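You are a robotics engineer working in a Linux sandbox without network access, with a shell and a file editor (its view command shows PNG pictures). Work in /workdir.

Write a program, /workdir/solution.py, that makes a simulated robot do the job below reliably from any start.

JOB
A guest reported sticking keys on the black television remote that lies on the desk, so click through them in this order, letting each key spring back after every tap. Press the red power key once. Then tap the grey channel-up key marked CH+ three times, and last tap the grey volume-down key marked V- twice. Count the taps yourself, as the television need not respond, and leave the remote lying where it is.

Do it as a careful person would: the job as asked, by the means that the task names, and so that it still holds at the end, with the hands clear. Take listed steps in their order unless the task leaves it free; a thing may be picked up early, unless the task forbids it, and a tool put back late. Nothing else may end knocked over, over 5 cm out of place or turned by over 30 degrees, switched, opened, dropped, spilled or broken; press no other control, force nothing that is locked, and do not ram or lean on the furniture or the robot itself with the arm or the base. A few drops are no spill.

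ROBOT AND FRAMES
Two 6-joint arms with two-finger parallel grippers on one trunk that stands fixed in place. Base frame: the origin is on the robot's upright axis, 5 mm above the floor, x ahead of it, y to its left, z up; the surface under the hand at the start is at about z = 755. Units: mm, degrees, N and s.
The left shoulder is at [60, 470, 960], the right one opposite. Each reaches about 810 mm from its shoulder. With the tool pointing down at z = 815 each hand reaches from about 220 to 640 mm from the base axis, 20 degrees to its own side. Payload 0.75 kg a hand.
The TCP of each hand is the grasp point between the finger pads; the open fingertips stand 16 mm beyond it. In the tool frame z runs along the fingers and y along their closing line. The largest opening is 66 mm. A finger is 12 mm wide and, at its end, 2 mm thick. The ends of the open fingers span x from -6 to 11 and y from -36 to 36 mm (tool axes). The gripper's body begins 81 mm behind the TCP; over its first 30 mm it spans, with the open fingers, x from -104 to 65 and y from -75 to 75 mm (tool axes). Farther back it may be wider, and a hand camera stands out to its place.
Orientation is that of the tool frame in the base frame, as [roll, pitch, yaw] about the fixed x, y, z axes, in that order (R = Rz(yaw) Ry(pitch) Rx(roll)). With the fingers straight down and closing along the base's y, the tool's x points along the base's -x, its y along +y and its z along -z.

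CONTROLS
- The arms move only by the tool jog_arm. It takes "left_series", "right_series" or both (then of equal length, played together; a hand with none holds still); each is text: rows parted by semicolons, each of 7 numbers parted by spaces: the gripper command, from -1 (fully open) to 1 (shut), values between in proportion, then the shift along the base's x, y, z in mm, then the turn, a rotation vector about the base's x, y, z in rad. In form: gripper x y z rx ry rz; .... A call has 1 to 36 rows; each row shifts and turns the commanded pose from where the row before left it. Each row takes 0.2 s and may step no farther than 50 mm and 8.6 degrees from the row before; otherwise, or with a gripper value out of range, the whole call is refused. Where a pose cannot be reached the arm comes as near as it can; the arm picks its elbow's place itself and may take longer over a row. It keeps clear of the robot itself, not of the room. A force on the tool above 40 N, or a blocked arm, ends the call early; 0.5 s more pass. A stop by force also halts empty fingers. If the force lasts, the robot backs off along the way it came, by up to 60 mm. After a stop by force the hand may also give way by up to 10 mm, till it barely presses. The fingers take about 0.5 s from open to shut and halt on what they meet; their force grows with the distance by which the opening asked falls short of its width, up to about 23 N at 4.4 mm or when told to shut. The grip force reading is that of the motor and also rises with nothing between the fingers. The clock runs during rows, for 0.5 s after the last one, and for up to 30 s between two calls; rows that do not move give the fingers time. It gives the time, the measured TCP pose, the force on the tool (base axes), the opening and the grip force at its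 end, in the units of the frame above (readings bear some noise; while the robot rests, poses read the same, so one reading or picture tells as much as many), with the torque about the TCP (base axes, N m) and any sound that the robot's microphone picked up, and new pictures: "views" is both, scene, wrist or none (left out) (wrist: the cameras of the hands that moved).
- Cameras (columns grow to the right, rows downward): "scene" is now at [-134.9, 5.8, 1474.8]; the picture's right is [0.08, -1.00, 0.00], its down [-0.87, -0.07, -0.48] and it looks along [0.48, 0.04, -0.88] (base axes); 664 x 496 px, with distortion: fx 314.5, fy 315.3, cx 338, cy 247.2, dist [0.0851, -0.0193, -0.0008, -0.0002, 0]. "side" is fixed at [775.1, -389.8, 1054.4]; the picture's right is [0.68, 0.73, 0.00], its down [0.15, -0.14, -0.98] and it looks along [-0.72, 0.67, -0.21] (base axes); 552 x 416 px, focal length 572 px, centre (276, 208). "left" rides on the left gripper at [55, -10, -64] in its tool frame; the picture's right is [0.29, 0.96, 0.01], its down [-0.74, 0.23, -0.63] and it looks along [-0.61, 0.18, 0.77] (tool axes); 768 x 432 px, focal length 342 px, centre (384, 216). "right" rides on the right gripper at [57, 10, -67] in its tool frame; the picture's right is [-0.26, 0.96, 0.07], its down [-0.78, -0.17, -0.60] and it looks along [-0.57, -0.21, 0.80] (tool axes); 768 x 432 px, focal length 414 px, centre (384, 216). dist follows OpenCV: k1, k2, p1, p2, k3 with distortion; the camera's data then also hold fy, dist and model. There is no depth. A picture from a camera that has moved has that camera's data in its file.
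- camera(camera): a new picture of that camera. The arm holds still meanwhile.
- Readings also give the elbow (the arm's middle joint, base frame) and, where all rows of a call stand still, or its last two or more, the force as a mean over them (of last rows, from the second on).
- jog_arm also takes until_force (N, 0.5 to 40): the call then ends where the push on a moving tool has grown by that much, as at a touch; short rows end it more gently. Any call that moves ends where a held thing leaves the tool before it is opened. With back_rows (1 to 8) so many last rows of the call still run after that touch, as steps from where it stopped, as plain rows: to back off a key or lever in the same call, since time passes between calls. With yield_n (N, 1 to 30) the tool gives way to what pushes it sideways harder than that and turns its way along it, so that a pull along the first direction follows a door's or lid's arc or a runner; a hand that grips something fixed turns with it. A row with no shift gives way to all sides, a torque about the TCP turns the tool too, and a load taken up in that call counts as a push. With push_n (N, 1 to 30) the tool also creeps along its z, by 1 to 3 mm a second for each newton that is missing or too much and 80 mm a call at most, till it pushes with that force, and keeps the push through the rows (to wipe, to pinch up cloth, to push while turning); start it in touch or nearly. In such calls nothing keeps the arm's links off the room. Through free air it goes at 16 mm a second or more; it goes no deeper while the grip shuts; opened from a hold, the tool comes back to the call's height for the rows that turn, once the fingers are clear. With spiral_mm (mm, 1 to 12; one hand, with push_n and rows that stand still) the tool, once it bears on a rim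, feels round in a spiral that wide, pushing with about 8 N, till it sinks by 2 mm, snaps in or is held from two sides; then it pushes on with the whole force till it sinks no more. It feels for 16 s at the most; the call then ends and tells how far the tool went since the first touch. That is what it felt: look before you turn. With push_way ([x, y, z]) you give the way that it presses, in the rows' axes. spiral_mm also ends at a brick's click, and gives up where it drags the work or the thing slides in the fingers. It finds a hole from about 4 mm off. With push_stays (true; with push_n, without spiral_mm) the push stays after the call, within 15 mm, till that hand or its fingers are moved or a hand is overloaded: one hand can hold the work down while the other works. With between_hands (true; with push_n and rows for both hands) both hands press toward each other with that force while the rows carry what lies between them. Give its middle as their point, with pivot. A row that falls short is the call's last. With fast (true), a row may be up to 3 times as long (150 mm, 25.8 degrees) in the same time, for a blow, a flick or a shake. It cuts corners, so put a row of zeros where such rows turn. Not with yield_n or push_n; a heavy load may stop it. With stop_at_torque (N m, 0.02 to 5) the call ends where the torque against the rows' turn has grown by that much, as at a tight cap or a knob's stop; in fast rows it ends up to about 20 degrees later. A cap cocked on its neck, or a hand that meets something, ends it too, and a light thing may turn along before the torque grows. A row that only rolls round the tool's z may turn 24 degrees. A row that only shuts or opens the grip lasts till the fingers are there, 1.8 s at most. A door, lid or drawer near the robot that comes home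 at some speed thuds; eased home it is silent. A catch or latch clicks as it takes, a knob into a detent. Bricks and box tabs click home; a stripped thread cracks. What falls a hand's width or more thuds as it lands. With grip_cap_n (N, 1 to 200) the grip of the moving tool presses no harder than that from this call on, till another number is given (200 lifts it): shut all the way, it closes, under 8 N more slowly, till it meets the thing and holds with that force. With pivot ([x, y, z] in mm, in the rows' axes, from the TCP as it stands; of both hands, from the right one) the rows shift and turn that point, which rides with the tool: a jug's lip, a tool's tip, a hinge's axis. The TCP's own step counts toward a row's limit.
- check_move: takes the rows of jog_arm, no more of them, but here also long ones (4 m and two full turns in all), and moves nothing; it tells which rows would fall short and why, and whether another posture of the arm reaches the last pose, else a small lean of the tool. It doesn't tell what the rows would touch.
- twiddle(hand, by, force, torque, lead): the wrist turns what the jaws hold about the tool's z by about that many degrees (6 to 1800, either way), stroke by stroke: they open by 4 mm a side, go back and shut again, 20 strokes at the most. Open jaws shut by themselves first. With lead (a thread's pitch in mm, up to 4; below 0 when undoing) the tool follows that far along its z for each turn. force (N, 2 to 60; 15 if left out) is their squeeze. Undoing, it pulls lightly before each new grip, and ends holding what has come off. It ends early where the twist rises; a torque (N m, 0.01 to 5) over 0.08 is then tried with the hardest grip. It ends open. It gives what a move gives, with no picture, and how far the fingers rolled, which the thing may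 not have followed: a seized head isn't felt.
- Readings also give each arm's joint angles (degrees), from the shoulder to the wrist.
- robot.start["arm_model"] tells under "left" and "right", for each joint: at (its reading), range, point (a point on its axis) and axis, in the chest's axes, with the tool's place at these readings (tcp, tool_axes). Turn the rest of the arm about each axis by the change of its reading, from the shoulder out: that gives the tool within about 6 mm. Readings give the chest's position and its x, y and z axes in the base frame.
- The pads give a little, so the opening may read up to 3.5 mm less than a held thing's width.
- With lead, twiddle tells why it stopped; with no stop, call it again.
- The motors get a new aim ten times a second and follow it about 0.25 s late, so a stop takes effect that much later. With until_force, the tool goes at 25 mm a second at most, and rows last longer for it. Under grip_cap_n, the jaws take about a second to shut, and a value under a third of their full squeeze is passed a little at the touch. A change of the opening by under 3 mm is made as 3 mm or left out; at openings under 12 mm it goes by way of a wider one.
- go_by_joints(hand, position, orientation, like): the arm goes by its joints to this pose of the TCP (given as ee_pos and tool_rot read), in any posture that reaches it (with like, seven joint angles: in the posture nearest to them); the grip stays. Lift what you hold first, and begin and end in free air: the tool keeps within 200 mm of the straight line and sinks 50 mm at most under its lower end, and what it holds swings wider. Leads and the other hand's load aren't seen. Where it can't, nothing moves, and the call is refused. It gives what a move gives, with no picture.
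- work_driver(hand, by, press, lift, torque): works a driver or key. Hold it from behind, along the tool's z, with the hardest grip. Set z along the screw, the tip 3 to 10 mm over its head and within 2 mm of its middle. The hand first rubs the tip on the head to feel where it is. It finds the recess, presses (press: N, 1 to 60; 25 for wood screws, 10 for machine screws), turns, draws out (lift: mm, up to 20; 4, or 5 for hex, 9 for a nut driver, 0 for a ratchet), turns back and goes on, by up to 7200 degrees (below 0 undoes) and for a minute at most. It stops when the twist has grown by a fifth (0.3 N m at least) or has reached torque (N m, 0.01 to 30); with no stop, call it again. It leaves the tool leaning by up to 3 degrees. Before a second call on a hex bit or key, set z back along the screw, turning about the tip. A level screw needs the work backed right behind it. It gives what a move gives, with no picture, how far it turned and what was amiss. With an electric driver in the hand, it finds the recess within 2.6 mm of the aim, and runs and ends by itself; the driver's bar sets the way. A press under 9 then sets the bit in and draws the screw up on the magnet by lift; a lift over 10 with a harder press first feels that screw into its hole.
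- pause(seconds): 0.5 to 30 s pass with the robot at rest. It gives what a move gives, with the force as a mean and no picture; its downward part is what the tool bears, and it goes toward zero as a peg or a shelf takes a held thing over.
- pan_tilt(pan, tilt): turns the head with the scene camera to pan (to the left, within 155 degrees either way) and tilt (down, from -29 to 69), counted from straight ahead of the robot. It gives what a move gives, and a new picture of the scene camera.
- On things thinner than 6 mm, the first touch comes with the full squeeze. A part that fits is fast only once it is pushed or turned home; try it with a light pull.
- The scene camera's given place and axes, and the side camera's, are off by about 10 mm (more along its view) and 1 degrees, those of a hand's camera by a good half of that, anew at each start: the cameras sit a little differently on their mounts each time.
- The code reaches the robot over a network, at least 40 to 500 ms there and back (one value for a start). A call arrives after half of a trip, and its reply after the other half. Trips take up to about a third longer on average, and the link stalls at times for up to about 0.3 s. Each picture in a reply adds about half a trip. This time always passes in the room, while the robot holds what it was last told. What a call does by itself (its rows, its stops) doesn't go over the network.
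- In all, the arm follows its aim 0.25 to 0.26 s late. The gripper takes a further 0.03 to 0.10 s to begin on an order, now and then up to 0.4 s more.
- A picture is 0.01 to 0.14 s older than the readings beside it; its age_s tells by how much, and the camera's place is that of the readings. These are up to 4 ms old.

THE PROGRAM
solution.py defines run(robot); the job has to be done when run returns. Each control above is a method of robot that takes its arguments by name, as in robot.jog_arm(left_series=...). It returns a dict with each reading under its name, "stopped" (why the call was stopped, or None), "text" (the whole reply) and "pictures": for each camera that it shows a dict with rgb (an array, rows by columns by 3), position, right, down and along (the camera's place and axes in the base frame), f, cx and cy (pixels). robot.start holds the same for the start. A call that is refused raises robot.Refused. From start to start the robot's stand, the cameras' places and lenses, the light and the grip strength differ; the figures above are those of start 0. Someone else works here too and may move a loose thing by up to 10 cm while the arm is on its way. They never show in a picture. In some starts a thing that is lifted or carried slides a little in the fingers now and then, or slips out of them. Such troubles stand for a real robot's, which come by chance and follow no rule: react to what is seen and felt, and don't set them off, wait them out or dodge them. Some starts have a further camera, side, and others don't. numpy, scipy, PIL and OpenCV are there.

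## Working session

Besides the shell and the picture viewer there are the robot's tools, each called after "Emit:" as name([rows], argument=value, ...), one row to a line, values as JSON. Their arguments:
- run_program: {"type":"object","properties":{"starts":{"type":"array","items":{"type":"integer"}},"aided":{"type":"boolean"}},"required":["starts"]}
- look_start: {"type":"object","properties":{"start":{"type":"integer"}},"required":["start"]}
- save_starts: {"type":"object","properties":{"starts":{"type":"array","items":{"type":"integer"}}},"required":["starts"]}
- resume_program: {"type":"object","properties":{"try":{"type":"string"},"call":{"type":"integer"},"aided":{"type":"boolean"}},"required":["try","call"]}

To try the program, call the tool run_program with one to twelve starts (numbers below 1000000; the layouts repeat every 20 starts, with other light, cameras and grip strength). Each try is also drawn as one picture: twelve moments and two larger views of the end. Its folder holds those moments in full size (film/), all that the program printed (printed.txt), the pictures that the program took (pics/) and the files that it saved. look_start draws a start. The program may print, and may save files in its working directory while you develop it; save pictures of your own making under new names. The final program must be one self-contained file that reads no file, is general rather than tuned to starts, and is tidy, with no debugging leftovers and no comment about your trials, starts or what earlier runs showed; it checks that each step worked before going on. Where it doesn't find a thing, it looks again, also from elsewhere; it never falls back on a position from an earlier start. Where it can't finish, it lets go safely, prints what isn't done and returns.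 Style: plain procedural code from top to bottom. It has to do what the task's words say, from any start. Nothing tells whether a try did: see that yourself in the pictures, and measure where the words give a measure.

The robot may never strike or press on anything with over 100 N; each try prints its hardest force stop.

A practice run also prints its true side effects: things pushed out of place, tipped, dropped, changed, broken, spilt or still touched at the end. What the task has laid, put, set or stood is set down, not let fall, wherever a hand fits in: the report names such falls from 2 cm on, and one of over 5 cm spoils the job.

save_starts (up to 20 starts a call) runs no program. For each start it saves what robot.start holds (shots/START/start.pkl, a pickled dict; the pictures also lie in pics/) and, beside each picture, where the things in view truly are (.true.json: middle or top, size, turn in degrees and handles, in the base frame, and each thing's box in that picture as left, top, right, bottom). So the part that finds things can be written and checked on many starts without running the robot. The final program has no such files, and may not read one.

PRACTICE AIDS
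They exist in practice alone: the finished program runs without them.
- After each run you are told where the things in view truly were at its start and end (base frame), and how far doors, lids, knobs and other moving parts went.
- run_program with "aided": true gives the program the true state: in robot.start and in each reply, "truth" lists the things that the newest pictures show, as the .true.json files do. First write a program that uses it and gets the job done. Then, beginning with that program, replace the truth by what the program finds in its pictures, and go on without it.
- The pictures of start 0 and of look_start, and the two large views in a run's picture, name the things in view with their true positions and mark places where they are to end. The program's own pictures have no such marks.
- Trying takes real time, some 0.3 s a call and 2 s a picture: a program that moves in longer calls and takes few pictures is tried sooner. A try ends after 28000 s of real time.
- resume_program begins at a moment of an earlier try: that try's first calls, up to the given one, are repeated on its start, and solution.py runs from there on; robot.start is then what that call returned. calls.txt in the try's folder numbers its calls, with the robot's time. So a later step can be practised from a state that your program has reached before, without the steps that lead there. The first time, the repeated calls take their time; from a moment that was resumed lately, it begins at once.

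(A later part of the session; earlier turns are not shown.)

Emit:
run_program(starts=[1000,2101,3202,4303,5404,6505,7606,8707,9808,10909])

```text
start 1000: the program ran to its end; ended at 86 s after 44 calls; force stops 0; side effects: none; picture: runs/012_start1000/film.png
truly, at the start (base frame, mm): television remote power key middle [445.0, 52.0, 780.0], slid to -0.0 (shut 0.0, open 2.0); television remote channel up key middle [427.0, 22.0, 780.0], slid to -0.0 (shut 0.0, open 2.0); television remote volume down key middle [396.0, 33.0, 780.0], slid to -0.0 (shut 0.0, open 2.0); paper coffee cup middle [527.0, 176.0, 800.0], turned -51.0 degrees; teaspoon middle [517.0, 315.0, 762.0], turned -77.0 degrees; hotel mug middle [626.0, 299.0, 799.0], turned -99.0 degrees; sugar sachet middle [499.0, 448.0, 757.0], turned -121.0 degrees; water glass middle [674.0, 196.0, 800.0], turned -167.0 degrees; remote battery cover middle [322.0, -10.0, 774.0], turned to -0.0 degrees (shut 0.0, open 115.0); tea sachet middle [590.0, 443.0, 758.0], turned -111.0 degrees; television remote volume up key middle [418.0, 42.0, 780.0], slid to -0.0 (shut 0.0, open 2.0); television remote channel down key middle [405.0, 13.0, 780.0], slid to -0.0 (shut 0.0, open 2.0); television remote middle [380.0, 14.0, 766.0], turned -67.0 degrees; decaf coffee filter pack middle [677.0, 435.0, 762.0], turned -87.0 degrees; creamer jug middle [739.0, 350.0, 783.0], turned -175.0 degrees; teal battery middle [528.0, -227.0, 766.0], turned -86.0 degrees
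truly, at the end (base frame, mm): television remote power key middle [445.0, 52.0, 780.0], slid to -0.0 (shut 0.0, open 2.0); television remote channel up key middle [427.0, 22.0, 780.0], slid to -0.0 (shut 0.0, open 2.0); television remote volume down key middle [397.0, 33.0, 780.0], slid to -0.0 (shut 0.0, open 2.0); paper coffee cup middle [527.0, 176.0, 800.0], turned -51.0 degrees; teaspoon middle [517.0, 315.0, 762.0], turned -77.0 degrees; teal battery middle [528.0, -227.0, 766.0], turned -86.0 degrees; teal nine-volt battery middle [561.0, -290.0, 767.0], turned -179.0 degrees; teal battery middle [552.0, -227.0, 766.0], turned -86.0 degrees; fresh battery dish middle [560.0, -258.0, 767.0], turned -89.0 degrees; battery tester middle [526.0, -418.0, 767.0], turned -121.0 degrees; battery tester test key middle [543.0, -428.0, 777.0], slid to -0.0 (shut 0.0, open 2.0); sugar sachet middle [499.0, 448.0, 757.0], turned -121.0 degrees; television remote volume up key middle [419.0, 42.0, 780.0], slid to -0.0 (shut 0.0, open 2.0); teal battery middle [578.0, -226.0, 766.0], turned -91.0 degrees; remote battery cover middle [322.0, -10.0, 774.0], turned to -0.0 degrees (shut 0.0, open 115.0); television remote channel down key middle [405.0, 12.0, 780.0], slid to -0.0 (shut 0.0, open 2.0)
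truly, parts that move: television remote power key slides from 0 (shut) to 2 (open) mm: -0 at the start, -0 to 2.5 on the way, -0 at the end; television remote channel up key slides from 0 (shut) to 2 (open) mm: -0 at the start, -0 to 2.5 on the way, -0 at the end; television remote volume down key slides from 0 (shut) to 2 (open) mm: -0 at the start, -0 to 2.5 on the way, -0 at the end; remote battery cover turns from 0 (shut) to 115 (open) degrees: -0 at the start, -0 to -0 on the way, -0 at the end; television remote volume up key slides from 0 (shut) to 2 (open) mm: -0 at the start, -0 to -0 on the way, -0 at the end; television remote channel down key slides from 0 (shut) to 2 (open) mm: -0 at the start, -0 to -0 on the way, -0 at the end; battery tester test key slides from 0 (shut) to 2 (open) mm: -0 at the start, -0 to -0 on the way, -0 at the end
Tapped I/O
Tapped CH+
Tapped CH+
Tapped CH+
Tapped V-
Tapped V-
All taps made.
Clicks heard: 6

start 2101: the program ran to its end; ended at 71 s after 46 calls; force stops 0; side effects: none; picture: runs/012_start2101/film.png
truly, at the start (base frame, mm): television remote power key middle [423.0, -54.0, 781.0], slid to -0.0 (shut 0.0, open 2.0); television remote channel up key middle [390.0, -41.0, 781.0], slid to -0.0 (shut 0.0, open 2.0); television remote volume down key middle [397.0, -9.0, 781.0], slid to -0.0 (shut 0.0, open 2.0); teal battery middle [545.0, -268.0, 767.0], turned -77.0 degrees; teal battery middle [568.0, -264.0, 767.0], turned -76.0 degrees; fresh battery dish middle [581.0, -294.0, 768.0], turned -79.0 degrees; teal battery middle [592.0, -259.0, 767.0], turned -81.0 degrees; teal nine-volt battery middle [587.0, -325.0, 768.0], turned -169.0 degrees; television remote volume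 up key middle [409.0, -30.0, 781.0], slid to -0.0 (shut 0.0, open 2.0); remote battery cover middle [342.0, 57.0, 775.0], turned to -0.0 degrees (shut 0.0, open 115.0); television remote channel down key middle [378.0, -21.0, 781.0], slid to -0.0 (shut 0.0, open 2.0); amenity tray middle [549.0, -65.0, 767.0], turned -86.0 degrees; television remote middle [376.0, 4.0, 767.0], turned -148.0 degrees; battery tester middle [553.0, -440.0, 768.0], turned -83.0 degrees; battery tester test key middle [572.0, -438.0, 778.0], slid to -0.0 (shut 0.0, open 2.0); spent battery dish middle [711.0, -292.0, 768.0], turned -76.0 degrees
truly, at the end (base frame, mm): television remote power key middle [424.0, -52.0, 781.0], slid to -0.0 (shut 0.0, open 2.0); television remote channel up key middle [392.0, -40.0, 781.0], slid to -0.0 (shut 0.0, open 2.0); television remote volume down key middle [397.0, -8.0, 781.0], slid to -0.0 (shut 0.0, open 2.0); teaspoon middle [524.0, 292.0, 763.0], turned -129.0 degrees; paper coffee cup middle [544.0, 171.0, 801.0], turned -112.0 degrees; teal battery middle [545.0, -268.0, 767.0], turned -77.0 degrees; remote battery cover middle [343.0, 59.0, 775.0], turned to -0.0 degrees (shut 0.0, open 115.0); sugar sachet middle [515.0, 417.0, 758.0], turned -110.0 degrees; teal battery middle [568.0, -264.0, 767.0], turned -76.0 degrees; fresh battery dish middle [581.0, -294.0, 768.0], turned -79.0 degrees; teal nine-volt battery middle [587.0, -325.0, 768.0], turned -169.0 degrees; television remote volume up key middle [410.0, -28.0, 781.0], slid to -0.0 (shut 0.0, open 2.0); teal battery middle [592.0, -259.0, 767.0], turned -81.0 degrees; television remote channel down key middle [379.0, -19.0, 781.0], slid to -0.0 (shut 0.0, open 2.0); battery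 tester middle [553.0, -440.0, 768.0], turned -83.0 degrees; television remote middle [376.0, 5.0, 767.0], turned -148.0 degrees
truly, parts that move: television remote power key slides from 0 (shut) to 2 (open) mm: -0 at the start, -0 to 2.5 on the way, -0 at the end; television remote channel up key slides from 0 (shut) to 2 (open) mm: -0 at the start, -0 to 2.5 on the way, -0 at the end; television remote volume down key slides from 0 (shut) to 2 (open) mm: -0 at the start, -0 to 2.5 on the way, -0 at the end; television remote volume up key slides from 0 (shut) to 2 (open) mm: -0 at the start, -0 to -0 on the way, -0 at the end; remote battery cover turns from 0 (shut) to 115 (open) degrees: -0 at the start, -0 to -0 on the way, -0 at the end; television remote channel down key slides from 0 (shut) to 2 (open) mm: -0 at the start, -0 to -0 on the way, -0 at the end; battery tester test key slides from 0 (shut) to 2 (open) mm: -0 at the start, -0 to -0 on the way, -0 at the end
Tapped I/O
Tapped CH+
Tapped CH+
Tapped CH+
Tapped V-
Tapped V-
All taps made.
Clicks heard: 6

start 3202: the program ran to its end; ended at 83 s after 46 calls; force stops 0; side effects: none; picture: runs/012_start3202/film.png
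truly, at the start (base frame, mm): television remote power key middle [398.0, 129.0, 776.0], slid to -0.0 (shut 0.0, open 2.0); television remote channel up key middle [398.0, 94.0, 776.0], slid to -0.0 (shut 0.0, open 2.0); television remote volume down key middle [365.0, 89.0, 776.0], slid to -0.0 (shut 0.0, open 2.0); remote battery cover middle [323.0, 14.0, 770.0], turned to -0.0 degrees (shut 0.0, open 115.0); television remote channel down key middle [383.0, 75.0, 776.0], slid to -0.0 (shut 0.0, open 2.0); television remote middle [361.0, 65.0, 762.0], turned -37.0 degrees; television remote volume up key middle [380.0, 108.0, 776.0], slid to -0.0 (shut 0.0, open 2.0); teal battery middle [504.0, -180.0, 762.0], turned -87.0 degrees; teaspoon middle [485.0, 374.0, 758.0], turned -89.0 degrees; teal battery middle [529.0, -180.0, 762.0], turned -87.0 degrees; paper coffee cup middle [513.0, 241.0, 796.0], turned -101.0 degrees; sugar sachet middle [468.0, 499.0, 753.0], turned -68.0 degrees; hotel mug middle [605.0, 361.0, 795.0], turned -150.0 degrees; teal battery middle [555.0, -180.0, 762.0], turned -92.0 degrees; fresh battery dish middle [537.0, -211.0, 763.0], turned -89.0 degrees; amenity tray middle [566.0, 38.0, 761.0], turned -86.0 degrees
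truly, at the end (base frame, mm): television remote power key middle [402.0, 126.0, 776.0], slid to -0.0 (shut 0.0, open 2.0); television remote channel up key middle [401.0, 91.0, 776.0], slid to -0.0 (shut 0.0, open 2.0); television remote volume down key middle [368.0, 86.0, 776.0], slid to -0.0 (shut 0.0, open 2.0); paper coffee cup middle [513.0, 241.0, 796.0], turned -101.0 degrees; television remote volume up key middle [383.0, 104.0, 776.0], slid to -0.0 (shut 0.0, open 2.0); teaspoon middle [485.0, 374.0, 758.0], turned -89.0 degrees; television remote channel down key middle [386.0, 72.0, 776.0], slid to -0.0 (shut 0.0, open 2.0); teal battery middle [504.0, -180.0, 762.0], turned -87.0 degrees; teal nine-volt battery middle [537.0, -242.0, 763.0], turned -179.0 degrees; television remote middle [363.0, 61.0, 762.0], turned -38.0 degrees; fresh battery dish middle [537.0, -211.0, 763.0], turned -89.0 degrees; teal battery middle [529.0, -180.0, 762.0], turned -87.0 degrees; battery tester test key middle [558.0, -363.0, 773.0], slid to -0.0 (shut 0.0, open 2.0); battery tester middle [541.0, -373.0, 763.0], turned -59.0 degrees; teal battery middle [555.0, -180.0, 762.0], turned -92.0 degrees; sugar sachet middle [468.0, 499.0, 753.0], turned -68.0 degrees
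truly, parts that move: television remote power key slides from 0 (shut) to 2 (open) mm: -0 at the start, -0 to 2.5 on the way, -0 at the end; television remote channel up key slides from 0 (shut) to 2 (open) mm: -0 at the start, -0 to 2.5 on the way, -0 at the end; television remote volume down key slides from 0 (shut) to 2 (open) mm: -0 at the start, -0 to 2.5 on the way, -0 at the end; remote battery cover turns from 0 (shut) to 115 (open) degrees: -0 at the start, -0 to -0 on the way, -0 at the end; television remote channel down key slides from 0 (shut) to 2 (open) mm: -0 at the start, -0 to -0 on the way, -0 at the end; television remote volume up key slides from 0 (shut) to 2 (open) mm: -0 at the start, -0 to -0 on the way, -0 at the end; battery tester test key slides from 0 (shut) to 2 (open) mm: -0 at the start, -0 to -0 on the way, -0 at the end
Tapped I/O
Tapped CH+
Tapped CH+
Tapped CH+
Tapped V-
Tapped V-
All taps made.
Clicks heard: 6

start 4303: the program ran to its end; ended at 81 s after 44 calls; force stops 0; side effects: none; picture: runs/012_start4303/film.png
truly, at the start (base frame, mm): television remote power key middle [404.0, -47.0, 778.0], slid to -0.0 (shut 0.0, open 2.0); television remote channel up key middle [371.0, -35.0, 778.0], slid to -0.0 (shut 0.0, open 2.0); television remote volume down key middle [376.0, -3.0, 778.0], slid to -0.0 (shut 0.0, open 2.0); remote battery cover middle [321.0, 62.0, 771.0], turned to -0.0 degrees (shut 0.0, open 115.0); television remote channel down key middle [358.0, -15.0, 778.0], slid to -0.0 (shut 0.0, open 2.0); television remote volume up key middle [390.0, -23.0, 778.0], slid to -0.0 (shut 0.0, open 2.0); television remote middle [355.0, 9.0, 764.0], turned -147.0 degrees; paper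 coffee cup middle [532.0, 142.0, 798.0], turned -52.0 degrees; teal battery middle [494.0, -244.0, 763.0], turned -102.0 degrees; teal battery middle [516.0, -251.0, 763.0], turned -101.0 degrees; teal nine-volt battery middle [508.0, -314.0, 765.0], turned 166.0 degrees; fresh battery dish middle [516.0, -283.0, 765.0], turned -104.0 degrees; teal battery middle [541.0, -257.0, 763.0], turned -107.0 degrees; amenity tray middle [546.0, -57.0, 763.0], turned -112.0 degrees; teaspoon middle [528.0, 286.0, 760.0], turned -123.0 degrees; water glass middle [658.0, 141.0, 798.0], turned 160.0 degrees
truly, at the end (base frame, mm): television remote power key middle [406.0, -46.0, 778.0], slid to -0.0 (shut 0.0, open 2.0); television remote channel up key middle [373.0, -34.0, 778.0], slid to -0.0 (shut 0.0, open 2.0); television remote volume down key middle [378.0, -2.0, 778.0], slid to -0.0 (shut 0.0, open 2.0); teal battery middle [494.0, -244.0, 763.0], turned -102.0 degrees; teal nine-volt battery middle [508.0, -314.0, 765.0], turned 166.0 degrees; teal battery middle [516.0, -251.0, 763.0], turned -101.0 degrees; fresh battery dish middle [516.0, -283.0, 765.0], turned -104.0 degrees; teaspoon middle [528.0, 286.0, 760.0], turned -123.0 degrees; teal battery middle [541.0, -257.0, 763.0], turned -107.0 degrees; remote battery cover middle [321.0, 63.0, 771.0], turned to -0.0 degrees (shut 0.0, open 115.0); paper coffee cup middle [532.0, 142.0, 798.0], turned -52.0 degrees; sugar sachet middle [515.0, 412.0, 755.0], turned -77.0 degrees; battery tester middle [506.0, -470.0, 765.0], turned -135.0 degrees; television remote volume up key middle [391.0, -22.0, 778.0], slid to -0.0 (shut 0.0, open 2.0); battery tester test key middle [520.0, -484.0, 775.0], slid to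 -0.0 (shut 0.0, open 2.0); television remote channel down key middle [359.0, -14.0, 778.0], slid to -0.0 (shut 0.0, open 2.0)
truly, parts that move: television remote power key slides from 0 (shut) to 2 (open) mm: -0 at the start, -0 to 2.5 on the way, -0 at the end; television remote channel up key slides from 0 (shut) to 2 (open) mm: -0 at the start, -0 to 2.5 on the way, -0 at the end; television remote volume down key slides from 0 (shut) to 2 (open) mm: -0 at the start, -0 to 2.5 on the way, -0 at the end; remote battery cover turns from 0 (shut) to 115 (open) degrees: -0 at the start, -0 to -0 on the way, -0 at the end; television remote channel down key slides from 0 (shut) to 2 (open) mm: -0 at the start, -0 to -0 on the way, -0 at the end; television remote volume up key slides from 0 (shut) to 2 (open) mm: -0 at the start, -0 to -0 on the way, -0 at the end; battery tester test key slides from 0 (shut) to 2 (open) mm: -0 at the start, -0 to -0 on the way, -0 at the end
Tapped I/O
Tapped CH+
Tapped CH+
Tapped CH+
Tapped V-
Tapped V-
All taps made.
Clicks heard: 6

start 5404: the program ran to its end; ended at 88 s after 47 calls; force stops 0; side effects: none; picture: runs/012_start5404/film.png
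truly, at the start (base frame, mm): television remote power key middle [500.0, 15.0, 795.0], slid to -0.0 (shut 0.0, open 2.0); television remote channel up key middle [481.0, -14.0, 795.0], slid to -0.0 (shut 0.0, open 2.0); television remote volume down key middle [451.0, -2.0, 795.0], slid to -0.0 (shut 0.0, open 2.0); television remote volume up key middle [473.0, 7.0, 795.0], slid to -0.0 (shut 0.0, open 2.0); television remote channel down key middle [459.0, -22.0, 795.0], slid to -0.0 (shut 0.0, open 2.0); television remote middle [434.0, -20.0, 781.0], turned -70.0 degrees; remote battery cover middle [375.0, -42.0, 788.0], turned to -0.0 degrees (shut 0.0, open 115.0); paper coffee cup middle [625.0, 104.0, 815.0], turned -39.0 degrees; teaspoon middle [606.0, 249.0, 777.0], turned -133.0 degrees; sugar sachet middle [612.0, 363.0, 772.0], turned -109.0 degrees; teal battery middle [551.0, -294.0, 781.0], turned -94.0 degrees; hotel mug middle [715.0, 234.0, 814.0], turned 170.0 degrees; water glass middle [738.0, 108.0, 815.0], turned -149.0 degrees; amenity tray middle [632.0, -93.0, 781.0], turned -96.0 degrees; teal battery middle [573.0, -297.0, 781.0], turned -93.0 degrees; fresh battery dish middle [577.0, -329.0, 782.0], turned -96.0 degrees
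truly, at the end (base frame, mm): television remote power key middle [503.0, 19.0, 795.0], slid to -0.0 (shut 0.0, open 2.0); television remote channel up key middle [484.0, -10.0, 795.0], slid to -0.0 (shut 0.0, open 2.0); television remote volume down key middle [454.0, 2.0, 795.0], slid to -0.0 (shut 0.0, open 2.0); teal battery middle [551.0, -294.0, 781.0], turned -94.0 degrees; teal battery middle [573.0, -297.0, 781.0], turned -93.0 degrees; remote battery cover middle [378.0, -38.0, 788.0], turned to -0.0 degrees (shut 0.0, open 115.0); teal nine-volt battery middle [574.0, -359.0, 782.0], turned 174.0 degrees; fresh battery dish middle [577.0, -329.0, 782.0], turned -96.0 degrees; teal battery middle [598.0, -300.0, 781.0], turned -98.0 degrees; teaspoon middle [606.0, 249.0, 777.0], turned -133.0 degrees; television remote channel down key middle [462.0, -19.0, 795.0], slid to -0.0 (shut 0.0, open 2.0); sugar sachet middle [612.0, 363.0, 772.0], turned -109.0 degrees; television remote middle [437.0, -16.0, 781.0], turned -70.0 degrees; television remote volume up key middle [477.0, 10.0, 795.0], slid to -0.0 (shut 0.0, open 2.0); paper coffee cup middle [625.0, 104.0, 815.0], turned -39.0 degrees; battery tester middle [568.0, -534.0, 782.0], turned -102.0 degrees
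truly, parts that move: television remote power key slides from 0 (shut) to 2 (open) mm: -0 at the start, -0 to 2.5 on the way, -0 at the end; television remote channel up key slides from 0 (shut) to 2 (open) mm: -0 at the start, -0 to 2.5 on the way, -0 at the end; television remote volume down key slides from 0 (shut) to 2 (open) mm: -0 at the start, -0 to 2.5 on the way, -0 at the end; television remote volume up key slides from 0 (shut) to 2 (open) mm: -0 at the start, -0 to -0 on the way, -0 at the end; television remote channel down key slides from 0 (shut) to 2 (open) mm: -0 at the start, -0 to -0 on the way, -0 at the end; remote battery cover turns from 0 (shut) to 115 (open) degrees: -0 at the start, -0 to -0 on the way, -0 at the end
Tapped I/O
Tapped CH+
Tapped CH+
Tapped CH+
Tapped V-
Tapped V-
All taps made.
Clicks heard: 6

start 6505: the program ran to its end; ended at 74 s after 45 calls; force stops 0; side effects: none; picture: runs/012_start6505/film.png
truly, at the start (base frame, mm): television remote power key middle [489.0, -8.0, 794.0], slid to -0.0 (shut 0.0, open 2.0); television remote channel up key middle [454.0, -9.0, 794.0], slid to -0.0 (shut 0.0, open 2.0); television remote volume down key middle [447.0, 23.0, 794.0], slid to -0.0 (shut 0.0, open 2.0); paper coffee cup middle [588.0, 156.0, 813.0], turned -66.0 degrees; remote battery cover middle [372.0, 65.0, 787.0], turned to -0.0 degrees (shut 0.0, open 115.0); teaspoon middle [589.0, 300.0, 775.0], turned -41.0 degrees; television remote channel down key middle [434.0, 6.0, 794.0], slid to -0.0 (shut 0.0, open 2.0); television remote volume up key middle [467.0, 9.0, 794.0], slid to -0.0 (shut 0.0, open 2.0); television remote middle [423.0, 28.0, 780.0], turned -126.0 degrees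; sugar sachet middle [591.0, 431.0, 771.0], turned -105.0 degrees; hotel mug middle [709.0, 281.0, 812.0], turned -114.0 degrees; water glass middle [714.0, 150.0, 813.0], turned 139.0 degrees; teal battery middle [486.0, -280.0, 779.0], turned -45.0 degrees; amenity tray middle [620.0, -38.0, 780.0], turned -95.0 degrees; teal battery middle [504.0, -264.0, 779.0], turned -44.0 degrees; tea sachet middle [682.0, 431.0, 771.0], turned -102.0 degrees
truly, at the end (base frame, mm): television remote power key middle [491.0, -12.0, 794.0], slid to -0.0 (shut 0.0, open 2.0); television remote channel up key middle [456.0, -12.0, 794.0], slid to -0.0 (shut 0.0, open 2.0); television remote volume down key middle [450.0, 20.0, 794.0], slid to -0.0 (shut 0.0, open 2.0); teal battery middle [486.0, -280.0, 779.0], turned -45.0 degrees; teal battery middle [504.0, -264.0, 779.0], turned -44.0 degrees; teal battery middle [522.0, -247.0, 779.0], turned -49.0 degrees; fresh battery dish middle [529.0, -281.0, 780.0], turned -47.0 degrees; remote battery cover middle [375.0, 62.0, 787.0], turned to -0.0 degrees (shut 0.0, open 115.0); teal nine-volt battery middle [550.0, -302.0, 781.0], turned -137.0 degrees; battery tester middle [534.0, -437.0, 781.0], turned -105.0 degrees; paper coffee cup middle [588.0, 156.0, 813.0], turned -66.0 degrees; battery tester test key middle [553.0, -442.0, 791.0], slid to -0.0 (shut 0.0, open 2.0); teaspoon middle [589.0, 300.0, 775.0], turned -41.0 degrees; television remote channel down key middle [437.0, 3.0, 794.0], slid to -0.0 (shut 0.0, open 2.0); television remote middle [426.0, 25.0, 780.0], turned -127.0 degrees; television remote volume up key middle [469.0, 6.0, 794.0], slid to -0.0 (shut 0.0, open 2.0)
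truly, parts that move: television remote power key slides from 0 (shut) to 2 (open) mm: -0 at the start, -0 to 2.5 on the way, -0 at the end; television remote channel up key slides from 0 (shut) to 2 (open) mm: -0 at the start, -0 to 2.5 on the way, -0 at the end; television remote volume down key slides from 0 (shut) to 2 (open) mm: -0 at the start, -0 to 2.5 on the way, -0 at the end; remote battery cover turns from 0 (shut) to 115 (open) degrees: -0 at the start, -0 to -0 on the way, -0 at the end; television remote channel down key slides from 0 (shut) to 2 (open) mm: -0 at the start, -0 to -0 on the way, -0 at the end; television remote volume up key slides from 0 (shut) to 2 (open) mm: -0 at the start, -0 to -0 on the way, -0 at the end; battery tester test key slides from 0 (shut) to 2 (open) mm: -0 at the start, -0 to -0 on the way, -0 at the end
Tapped I/O
Tapped CH+
Tapped CH+
Tapped CH+
Tapped V-
Tapped V-
All taps made.
Clicks heard: 6

start 7606: the program ran to its end; ended at 79 s after 46 calls; force stops 0; side effects: none; picture: runs/012_start7606/film.png
truly, at the start (base frame, mm): television remote power key middle [483.0, 27.0, 794.0], slid to -0.0 (shut 0.0, open 2.0); television remote channel up key middle [483.0, -8.0, 794.0], slid to -0.0 (shut 0.0, open 2.0); television remote volume down key middle [451.0, -14.0, 794.0], slid to -0.0 (shut 0.0, open 2.0); remote battery cover middle [408.0, -88.0, 787.0], turned to -0.0 degrees (shut 0.0, open 115.0); television remote channel down key middle [468.0, -27.0, 794.0], slid to -0.0 (shut 0.0, open 2.0); television remote middle [446.0, -38.0, 780.0], turned -37.0 degrees; television remote volume up key middle [465.0, 5.0, 794.0], slid to -0.0 (shut 0.0, open 2.0); teal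 battery middle [571.0, -284.0, 779.0], turned -117.0 degrees; teal battery middle [590.0, -296.0, 779.0], turned -117.0 degrees; fresh battery dish middle [582.0, -325.0, 780.0], turned -119.0 degrees; teal nine-volt battery middle [567.0, -351.0, 781.0], turned 151.0 degrees; teal battery middle [612.0, -308.0, 779.0], turned -122.0 degrees; amenity tray middle [655.0, -106.0, 779.0], turned -93.0 degrees; paper coffee cup middle [633.0, 110.0, 813.0], turned -151.0 degrees
truly, at the end (base frame, mm): television remote power key middle [484.0, 25.0, 794.0], slid to -0.0 (shut 0.0, open 2.0); television remote channel up key middle [483.0, -10.0, 794.0], slid to -0.0 (shut 0.0, open 2.0); television remote volume down key middle [451.0, -15.0, 794.0], slid to -0.0 (shut 0.0, open 2.0); remote battery cover middle [408.0, -90.0, 787.0], turned to -0.0 degrees (shut 0.0, open 115.0); teal battery middle [571.0, -284.0, 779.0], turned -117.0 degrees; teal nine-volt battery middle [567.0, -351.0, 781.0], turned 151.0 degrees; fresh battery dish middle [582.0, -325.0, 780.0], turned -119.0 degrees; teal battery middle [590.0, -296.0, 779.0], turned -117.0 degrees; television remote channel down key middle [469.0, -29.0, 794.0], slid to -0.0 (shut 0.0, open 2.0); teal battery middle [612.0, -308.0, 779.0], turned -122.0 degrees; television remote middle [447.0, -39.0, 780.0], turned -37.0 degrees; television remote volume up key middle [466.0, 4.0, 794.0], slid to -0.0 (shut 0.0, open 2.0); teaspoon middle [640.0, 244.0, 775.0], turned -108.0 degrees; sugar sachet middle [628.0, 379.0, 771.0], turned -100.0 degrees; battery tester middle [555.0, -502.0, 781.0], turned -127.0 degrees; battery tester test key middle [571.0, -514.0, 791.0], slid to -0.0 (shut 0.0, open 2.0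)
truly, parts that move: television remote power key slides from 0 (shut) to 2 (open) mm: -0 at the start, -0 to 2.5 on the way, -0 at the end; television remote channel up key slides from 0 (shut) to 2 (open) mm: -0 at the start, -0 to 2.5 on the way, -0 at the end; television remote volume down key slides from 0 (shut) to 2 (open) mm: -0 at the start, -0 to 2.5 on the way, -0 at the end; remote battery cover turns from 0 (shut) to 115 (open) degrees: -0 at the start, -0 to -0 on the way, -0 at the end; television remote channel down key slides from 0 (shut) to 2 (open) mm: -0 at the start, -0 to -0 on the way, -0 at the end; television remote volume up key slides from 0 (shut) to 2 (open) mm: -0 at the start, -0 to -0 on the way, -0 at the end; battery tester test key slides from 0 (shut) to 2 (open) mm: -0 at the start, -0 to -0 on the way, -0 at the end
Tapped I/O
Tapped CH+
Tapped CH+
Tapped CH+
Tapped V-
Tapped V-
All taps made.
Clicks heard: 6

start 8707: the program ran to its end; ended at 62 s after 39 calls; force stops 0; side effects: none; picture: runs/012_start8707/film.png
truly, at the start (base frame, mm): television remote power key middle [476.0, 39.0, 779.0], slid to -0.0 (shut 0.0, open 2.0); television remote channel up key middle [456.0, 10.0, 779.0], slid to -0.0 (shut 0.0, open 2.0); television remote volume down key middle [426.0, 23.0, 779.0], slid to -0.0 (shut 0.0, open 2.0); remote battery cover middle [350.0, -16.0, 772.0], turned to -0.0 degrees (shut 0.0, open 115.0); television remote channel down key middle [434.0, 2.0, 779.0], slid to -0.0 (shut 0.0, open 2.0); television remote middle [409.0, 5.0, 765.0], turned -70.0 degrees; television remote volume up key middle [449.0, 31.0, 779.0], slid to -0.0 (shut 0.0, open 2.0); paper coffee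 cup middle [588.0, 163.0, 799.0], turned -66.0 degrees; teaspoon middle [581.0, 305.0, 761.0], turned -136.0 degrees; teal battery middle [536.0, -274.0, 764.0], turned -144.0 degrees; teal nine-volt battery middle [500.0, -333.0, 766.0], turned 123.0 degrees; teal battery middle [547.0, -293.0, 764.0], turned -144.0 degrees; fresh battery dish middle [526.0, -316.0, 765.0], turned -147.0 degrees; teal battery middle [561.0, -314.0, 764.0], turned -149.0 degrees; amenity tray middle [603.0, -44.0, 764.0], turned -94.0 degrees; hotel mug middle [678.0, 263.0, 798.0], turned 174.0 degrees
truly, at the end (base frame, mm): television remote power key middle [476.0, 39.0, 779.0], slid to -0.0 (shut 0.0, open 2.0); television remote channel up key middle [457.0, 10.0, 779.0], slid to -0.0 (shut 0.0, open 2.0); television remote volume down key middle [427.0, 22.0, 779.0], slid to -0.0 (shut 0.0, open 2.0); teal nine-volt battery middle [500.0, -333.0, 766.0], turned 123.0 degrees; fresh battery dish middle [526.0, -316.0, 765.0], turned -147.0 degrees; teal battery middle [536.0, -274.0, 764.0], turned -144.0 degrees; teal battery middle [547.0, -293.0, 764.0], turned -144.0 degrees; teal battery middle [561.0, -314.0, 764.0], turned -149.0 degrees; teaspoon middle [581.0, 305.0, 761.0], turned -136.0 degrees; paper coffee cup middle [588.0, 163.0, 799.0], turned -66.0 degrees; remote battery cover middle [350.0, -17.0, 772.0], turned to -0.0 degrees (shut 0.0, open 115.0); television remote volume up key middle [449.0, 30.0, 779.0], slid to -0.0 (shut 0.0, open 2.0); sugar sachet middle [556.0, 427.0, 756.0], turned -37.0 degrees; television remote channel down key middle [434.0, 2.0, 779.0], slid to -0.0 (shut 0.0, open 2.0); battery tester test key middle [565.0, -480.0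, 776.0], slid to -0.0 (shut 0.0, open 2.0); television remote middle [410.0, 5.0, 765.0], turned -70.0 degrees
truly, parts that move: television remote power key slides from 0 (shut) to 2 (open) mm: -0 at the start, -0 to 2.5 on the way, -0 at the end; television remote channel up key slides from 0 (shut) to 2 (open) mm: -0 at the start, -0 to 2.5 on the way, -0 at the end; television remote volume down key slides from 0 (shut) to 2 (open) mm: -0 at the start, -0 to 2.5 on the way, -0 at the end; remote battery cover turns from 0 (shut) to 115 (open) degrees: -0 at the start, -0 to -0 on the way, -0 at the end; television remote channel down key slides from 0 (shut) to 2 (open) mm: -0 at the start, -0 to -0 on the way, -0 at the end; television remote volume up key slides from 0 (shut) to 2 (open) mm: -0 at the start, -0 to -0 on the way, -0 at the end; battery tester test key slides from 0 (shut) to 2 (open) mm: -0 at the start, -0 to -0 on the way, -0 at the end
Tapped I/O
Tapped CH+
Tapped CH+
Tapped CH+
Tapped V-
Tapped V-
All taps made.
Clicks heard: 6

start 9808: the program ran to its end; ended at 90 s after 44 calls; force stops 0; side effects: none; picture: runs/012_start9808/film.png
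truly, at the start (base frame, mm): television remote power key middle [492.0, -4.0, 793.0], slid to -0.0 (shut 0.0, open 2.0); television remote channel up key middle [475.0, -35.0, 793.0], slid to -0.0 (shut 0.0, open 2.0); television remote volume down key middle [444.0, -24.0, 793.0], slid to -0.0 (shut 0.0, open 2.0); remote battery cover middle [370.0, -69.0, 787.0], turned to -0.0 degrees (shut 0.0, open 115.0); television remote volume up key middle [466.0, -15.0, 793.0], slid to -0.0 (shut 0.0, open 2.0); television remote channel down key middle [453.0, -44.0, 793.0], slid to -0.0 (shut 0.0, open 2.0); television remote middle [428.0, -43.0, 779.0], turned -66.0 degrees; paper coffee cup middle [573.0, 133.0, 813.0], turned -65.0 degrees; teaspoon middle [567.0, 265.0, 775.0], turned -39.0 degrees; teal battery middle [578.0, -266.0, 779.0], turned -128.0 degrees; teal nine-volt battery middle [563.0, -331.0, 780.0], turned 140.0 degrees; teal battery middle [596.0, -281.0, 779.0], turned -127.0 degrees; fresh battery dish middle [582.0, -309.0, 780.0], turned -130.0 degrees; sugar sachet middle [542.0, 391.0, 770.0], turned -92.0 degrees; teal battery middle [615.0, -298.0, 779.0], turned -132.0 degrees; water glass middle [696.0, 135.0, 813.0], turned 165.0 degrees
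truly, at the end (base frame, mm): television remote power key middle [497.0, 0.0, 793.0], slid to -0.0 (shut 0.0, open 2.0); television remote channel up key middle [479.0, -31.0, 793.0], slid to -0.0 (shut 0.0, open 2.0); television remote volume down key middle [449.0, -20.0, 793.0], slid to -0.0 (shut 0.0, open 2.0); remote battery cover middle [375.0, -64.0, 787.0], turned to -0.0 degrees (shut 0.0, open 115.0); teal nine-volt battery middle [563.0, -331.0, 780.0], turned 140.0 degrees; sugar sachet middle [542.0, 391.0, 770.0], turned -92.0 degrees; teal battery middle [578.0, -266.0, 779.0], turned -128.0 degrees; teaspoon middle [567.0, 265.0, 775.0], turned -39.0 degrees; fresh battery dish middle [582.0, -309.0, 780.0], turned -130.0 degrees; paper coffee cup middle [573.0, 133.0, 813.0], turned -65.0 degrees; teal battery middle [596.0, -281.0, 779.0], turned -127.0 degrees; television remote channel down key middle [457.0, -40.0, 793.0], slid to -0.0 (shut 0.0, open 2.0); teal battery middle [615.0, -298.0, 779.0], turned -132.0 degrees; television remote middle [433.0, -39.0, 779.0], turned -66.0 degrees; television remote volume up key middle [471.0, -11.0, 793.0], slid to -0.0 (shut 0.0, open 2.0); tea sachet middle [622.0, 390.0, 771.0], turned -95.0 degrees
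truly, parts that move: television remote power key slides from 0 (shut) to 2 (open) mm: -0 at the start, -0 to 2.5 on the way, -0 at the end; television remote channel up key slides from 0 (shut) to 2 (open) mm: -0 at the start, -0 to 2.5 on the way, -0 at the end; television remote volume down key slides from 0 (shut) to 2 (open) mm: -0 at the start, -0 to 2.5 on the way, -0 at the end; remote battery cover turns from 0 (shut) to 115 (open) degrees: -0 at the start, -0 to -0 on the way, -0 at the end; television remote volume up key slides from 0 (shut) to 2 (open) mm: -0 at the start, -0 to -0 on the way, -0 at the end; television remote channel down key slides from 0 (shut) to 2 (open) mm: -0 at the start, -0 to -0 on the way, -0 at the end
Tapped I/O
Tapped CH+
Tapped CH+
Tapped CH+
Tapped V-
Tapped V-
All taps made.
Clicks heard: 6

start 10909: the program ran to its end; ended at 71 s after 43 calls; force stops 0; side effects: none; picture: runs/012_start10909/film.png
truly, at the start (base frame, mm): television remote power key middle [480.0, -41.0, 792.0], slid to -0.0 (shut 0.0, open 2.0); television remote channel up key middle [445.0, -43.0, 792.0], slid to -0.0 (shut 0.0, open 2.0); television remote volume down key middle [438.0, -11.0, 792.0], slid to -0.0 (shut 0.0, open 2.0); remote battery cover middle [361.0, 27.0, 786.0], turned to -0.0 degrees (shut 0.0, open 115.0); television remote channel down key middle [426.0, -30.0, 792.0], slid to -0.0 (shut 0.0, open 2.0); television remote volume up key middle [458.0, -25.0, 792.0], slid to -0.0 (shut 0.0, open 2.0); television remote middle [413.0, -8.0, 778.0], turned -124.0 degrees; paper coffee cup middle [561.0, 180.0, 812.0], turned -133.0 degrees; teal battery middle [573.0, -257.0, 778.0],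 turned -74.0 degrees; teaspoon middle [530.0, 316.0, 774.0], turned -111.0 degrees; teal battery middle [595.0, -253.0, 778.0], turned -74.0 degrees; fresh battery dish middle [609.0, -280.0, 779.0], turned -76.0 degrees; teal battery middle [619.0, -247.0, 778.0], turned -79.0 degrees; teal nine-volt battery middle [616.0, -309.0, 779.0], turned -166.0 degrees; amenity tray middle [620.0, -26.0, 778.0], turned -85.0 degrees; water glass middle [693.0, 193.0, 812.0], turned -169.0 degrees
truly, at the end (base frame, mm): television remote power key middle [484.0, -36.0, 792.0], slid to -0.0 (shut 0.0, open 2.0); television remote channel up key middle [449.0, -39.0, 792.0], slid to -0.0 (shut 0.0, open 2.0); television remote volume down key middle [441.0, -7.0, 792.0], slid to -0.0 (shut 0.0, open 2.0); teaspoon middle [530.0, 316.0, 774.0], turned -111.0 degrees; paper coffee cup middle [561.0, 180.0, 812.0], turned -133.0 degrees; sugar sachet middle [502.0, 430.0, 769.0], turned -39.0 degrees; teal battery middle [573.0, -257.0, 778.0], turned -74.0 degrees; remote battery cover middle [364.0, 30.0, 786.0], turned to -0.0 degrees (shut 0.0, open 115.0); teal battery middle [595.0, -253.0, 778.0], turned -74.0 degrees; television remote channel down key middle [429.0, -26.0, 792.0], slid to -0.0 (shut 0.0, open 2.0); fresh battery dish middle [609.0, -280.0, 779.0], turned -76.0 degrees; teal nine-volt battery middle [616.0, -309.0, 779.0], turned -166.0 degrees; television remote volume up key middle [461.0, -20.0, 792.0], slid to -0.0 (shut 0.0, open 2.0); teal battery middle [619.0, -247.0, 778.0], turned -79.0 degrees; television remote middle [417.0, -5.0, 778.0], turned -123.0 degrees; battery tester middle [587.0, -447.0, 779.0], turned -77.0 degrees
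truly, parts that move: television remote power key slides from 0 (shut) to 2 (open) mm: -0 at the start, -0 to 2.5 on the way, -0 at the end; television remote channel up key slides from 0 (shut) to 2 (open) mm: -0 at the start, -0 to 2.5 on the way, -0 at the end; television remote volume down key slides from 0 (shut) to 2 (open) mm: -0 at the start, -0 to 2.5 on the way, -0 at the end; remote battery cover turns from 0 (shut) to 115 (open) degrees: -0 at the start, -0 to -0 on the way, -0 at the end; television remote channel down key slides from 0 (shut) to 2 (open) mm: -0 at the start, -0 to -0 on the way, -0 at the end; television remote volume up key slides from 0 (shut) to 2 (open) mm: -0 at the start, -0 to -0 on the way, -0 at the end
Tapped I/O
Tapped CH+
Tapped CH+
Tapped CH+
Tapped V-
Tapped V-
All taps made.
Clicks heard: 6
```

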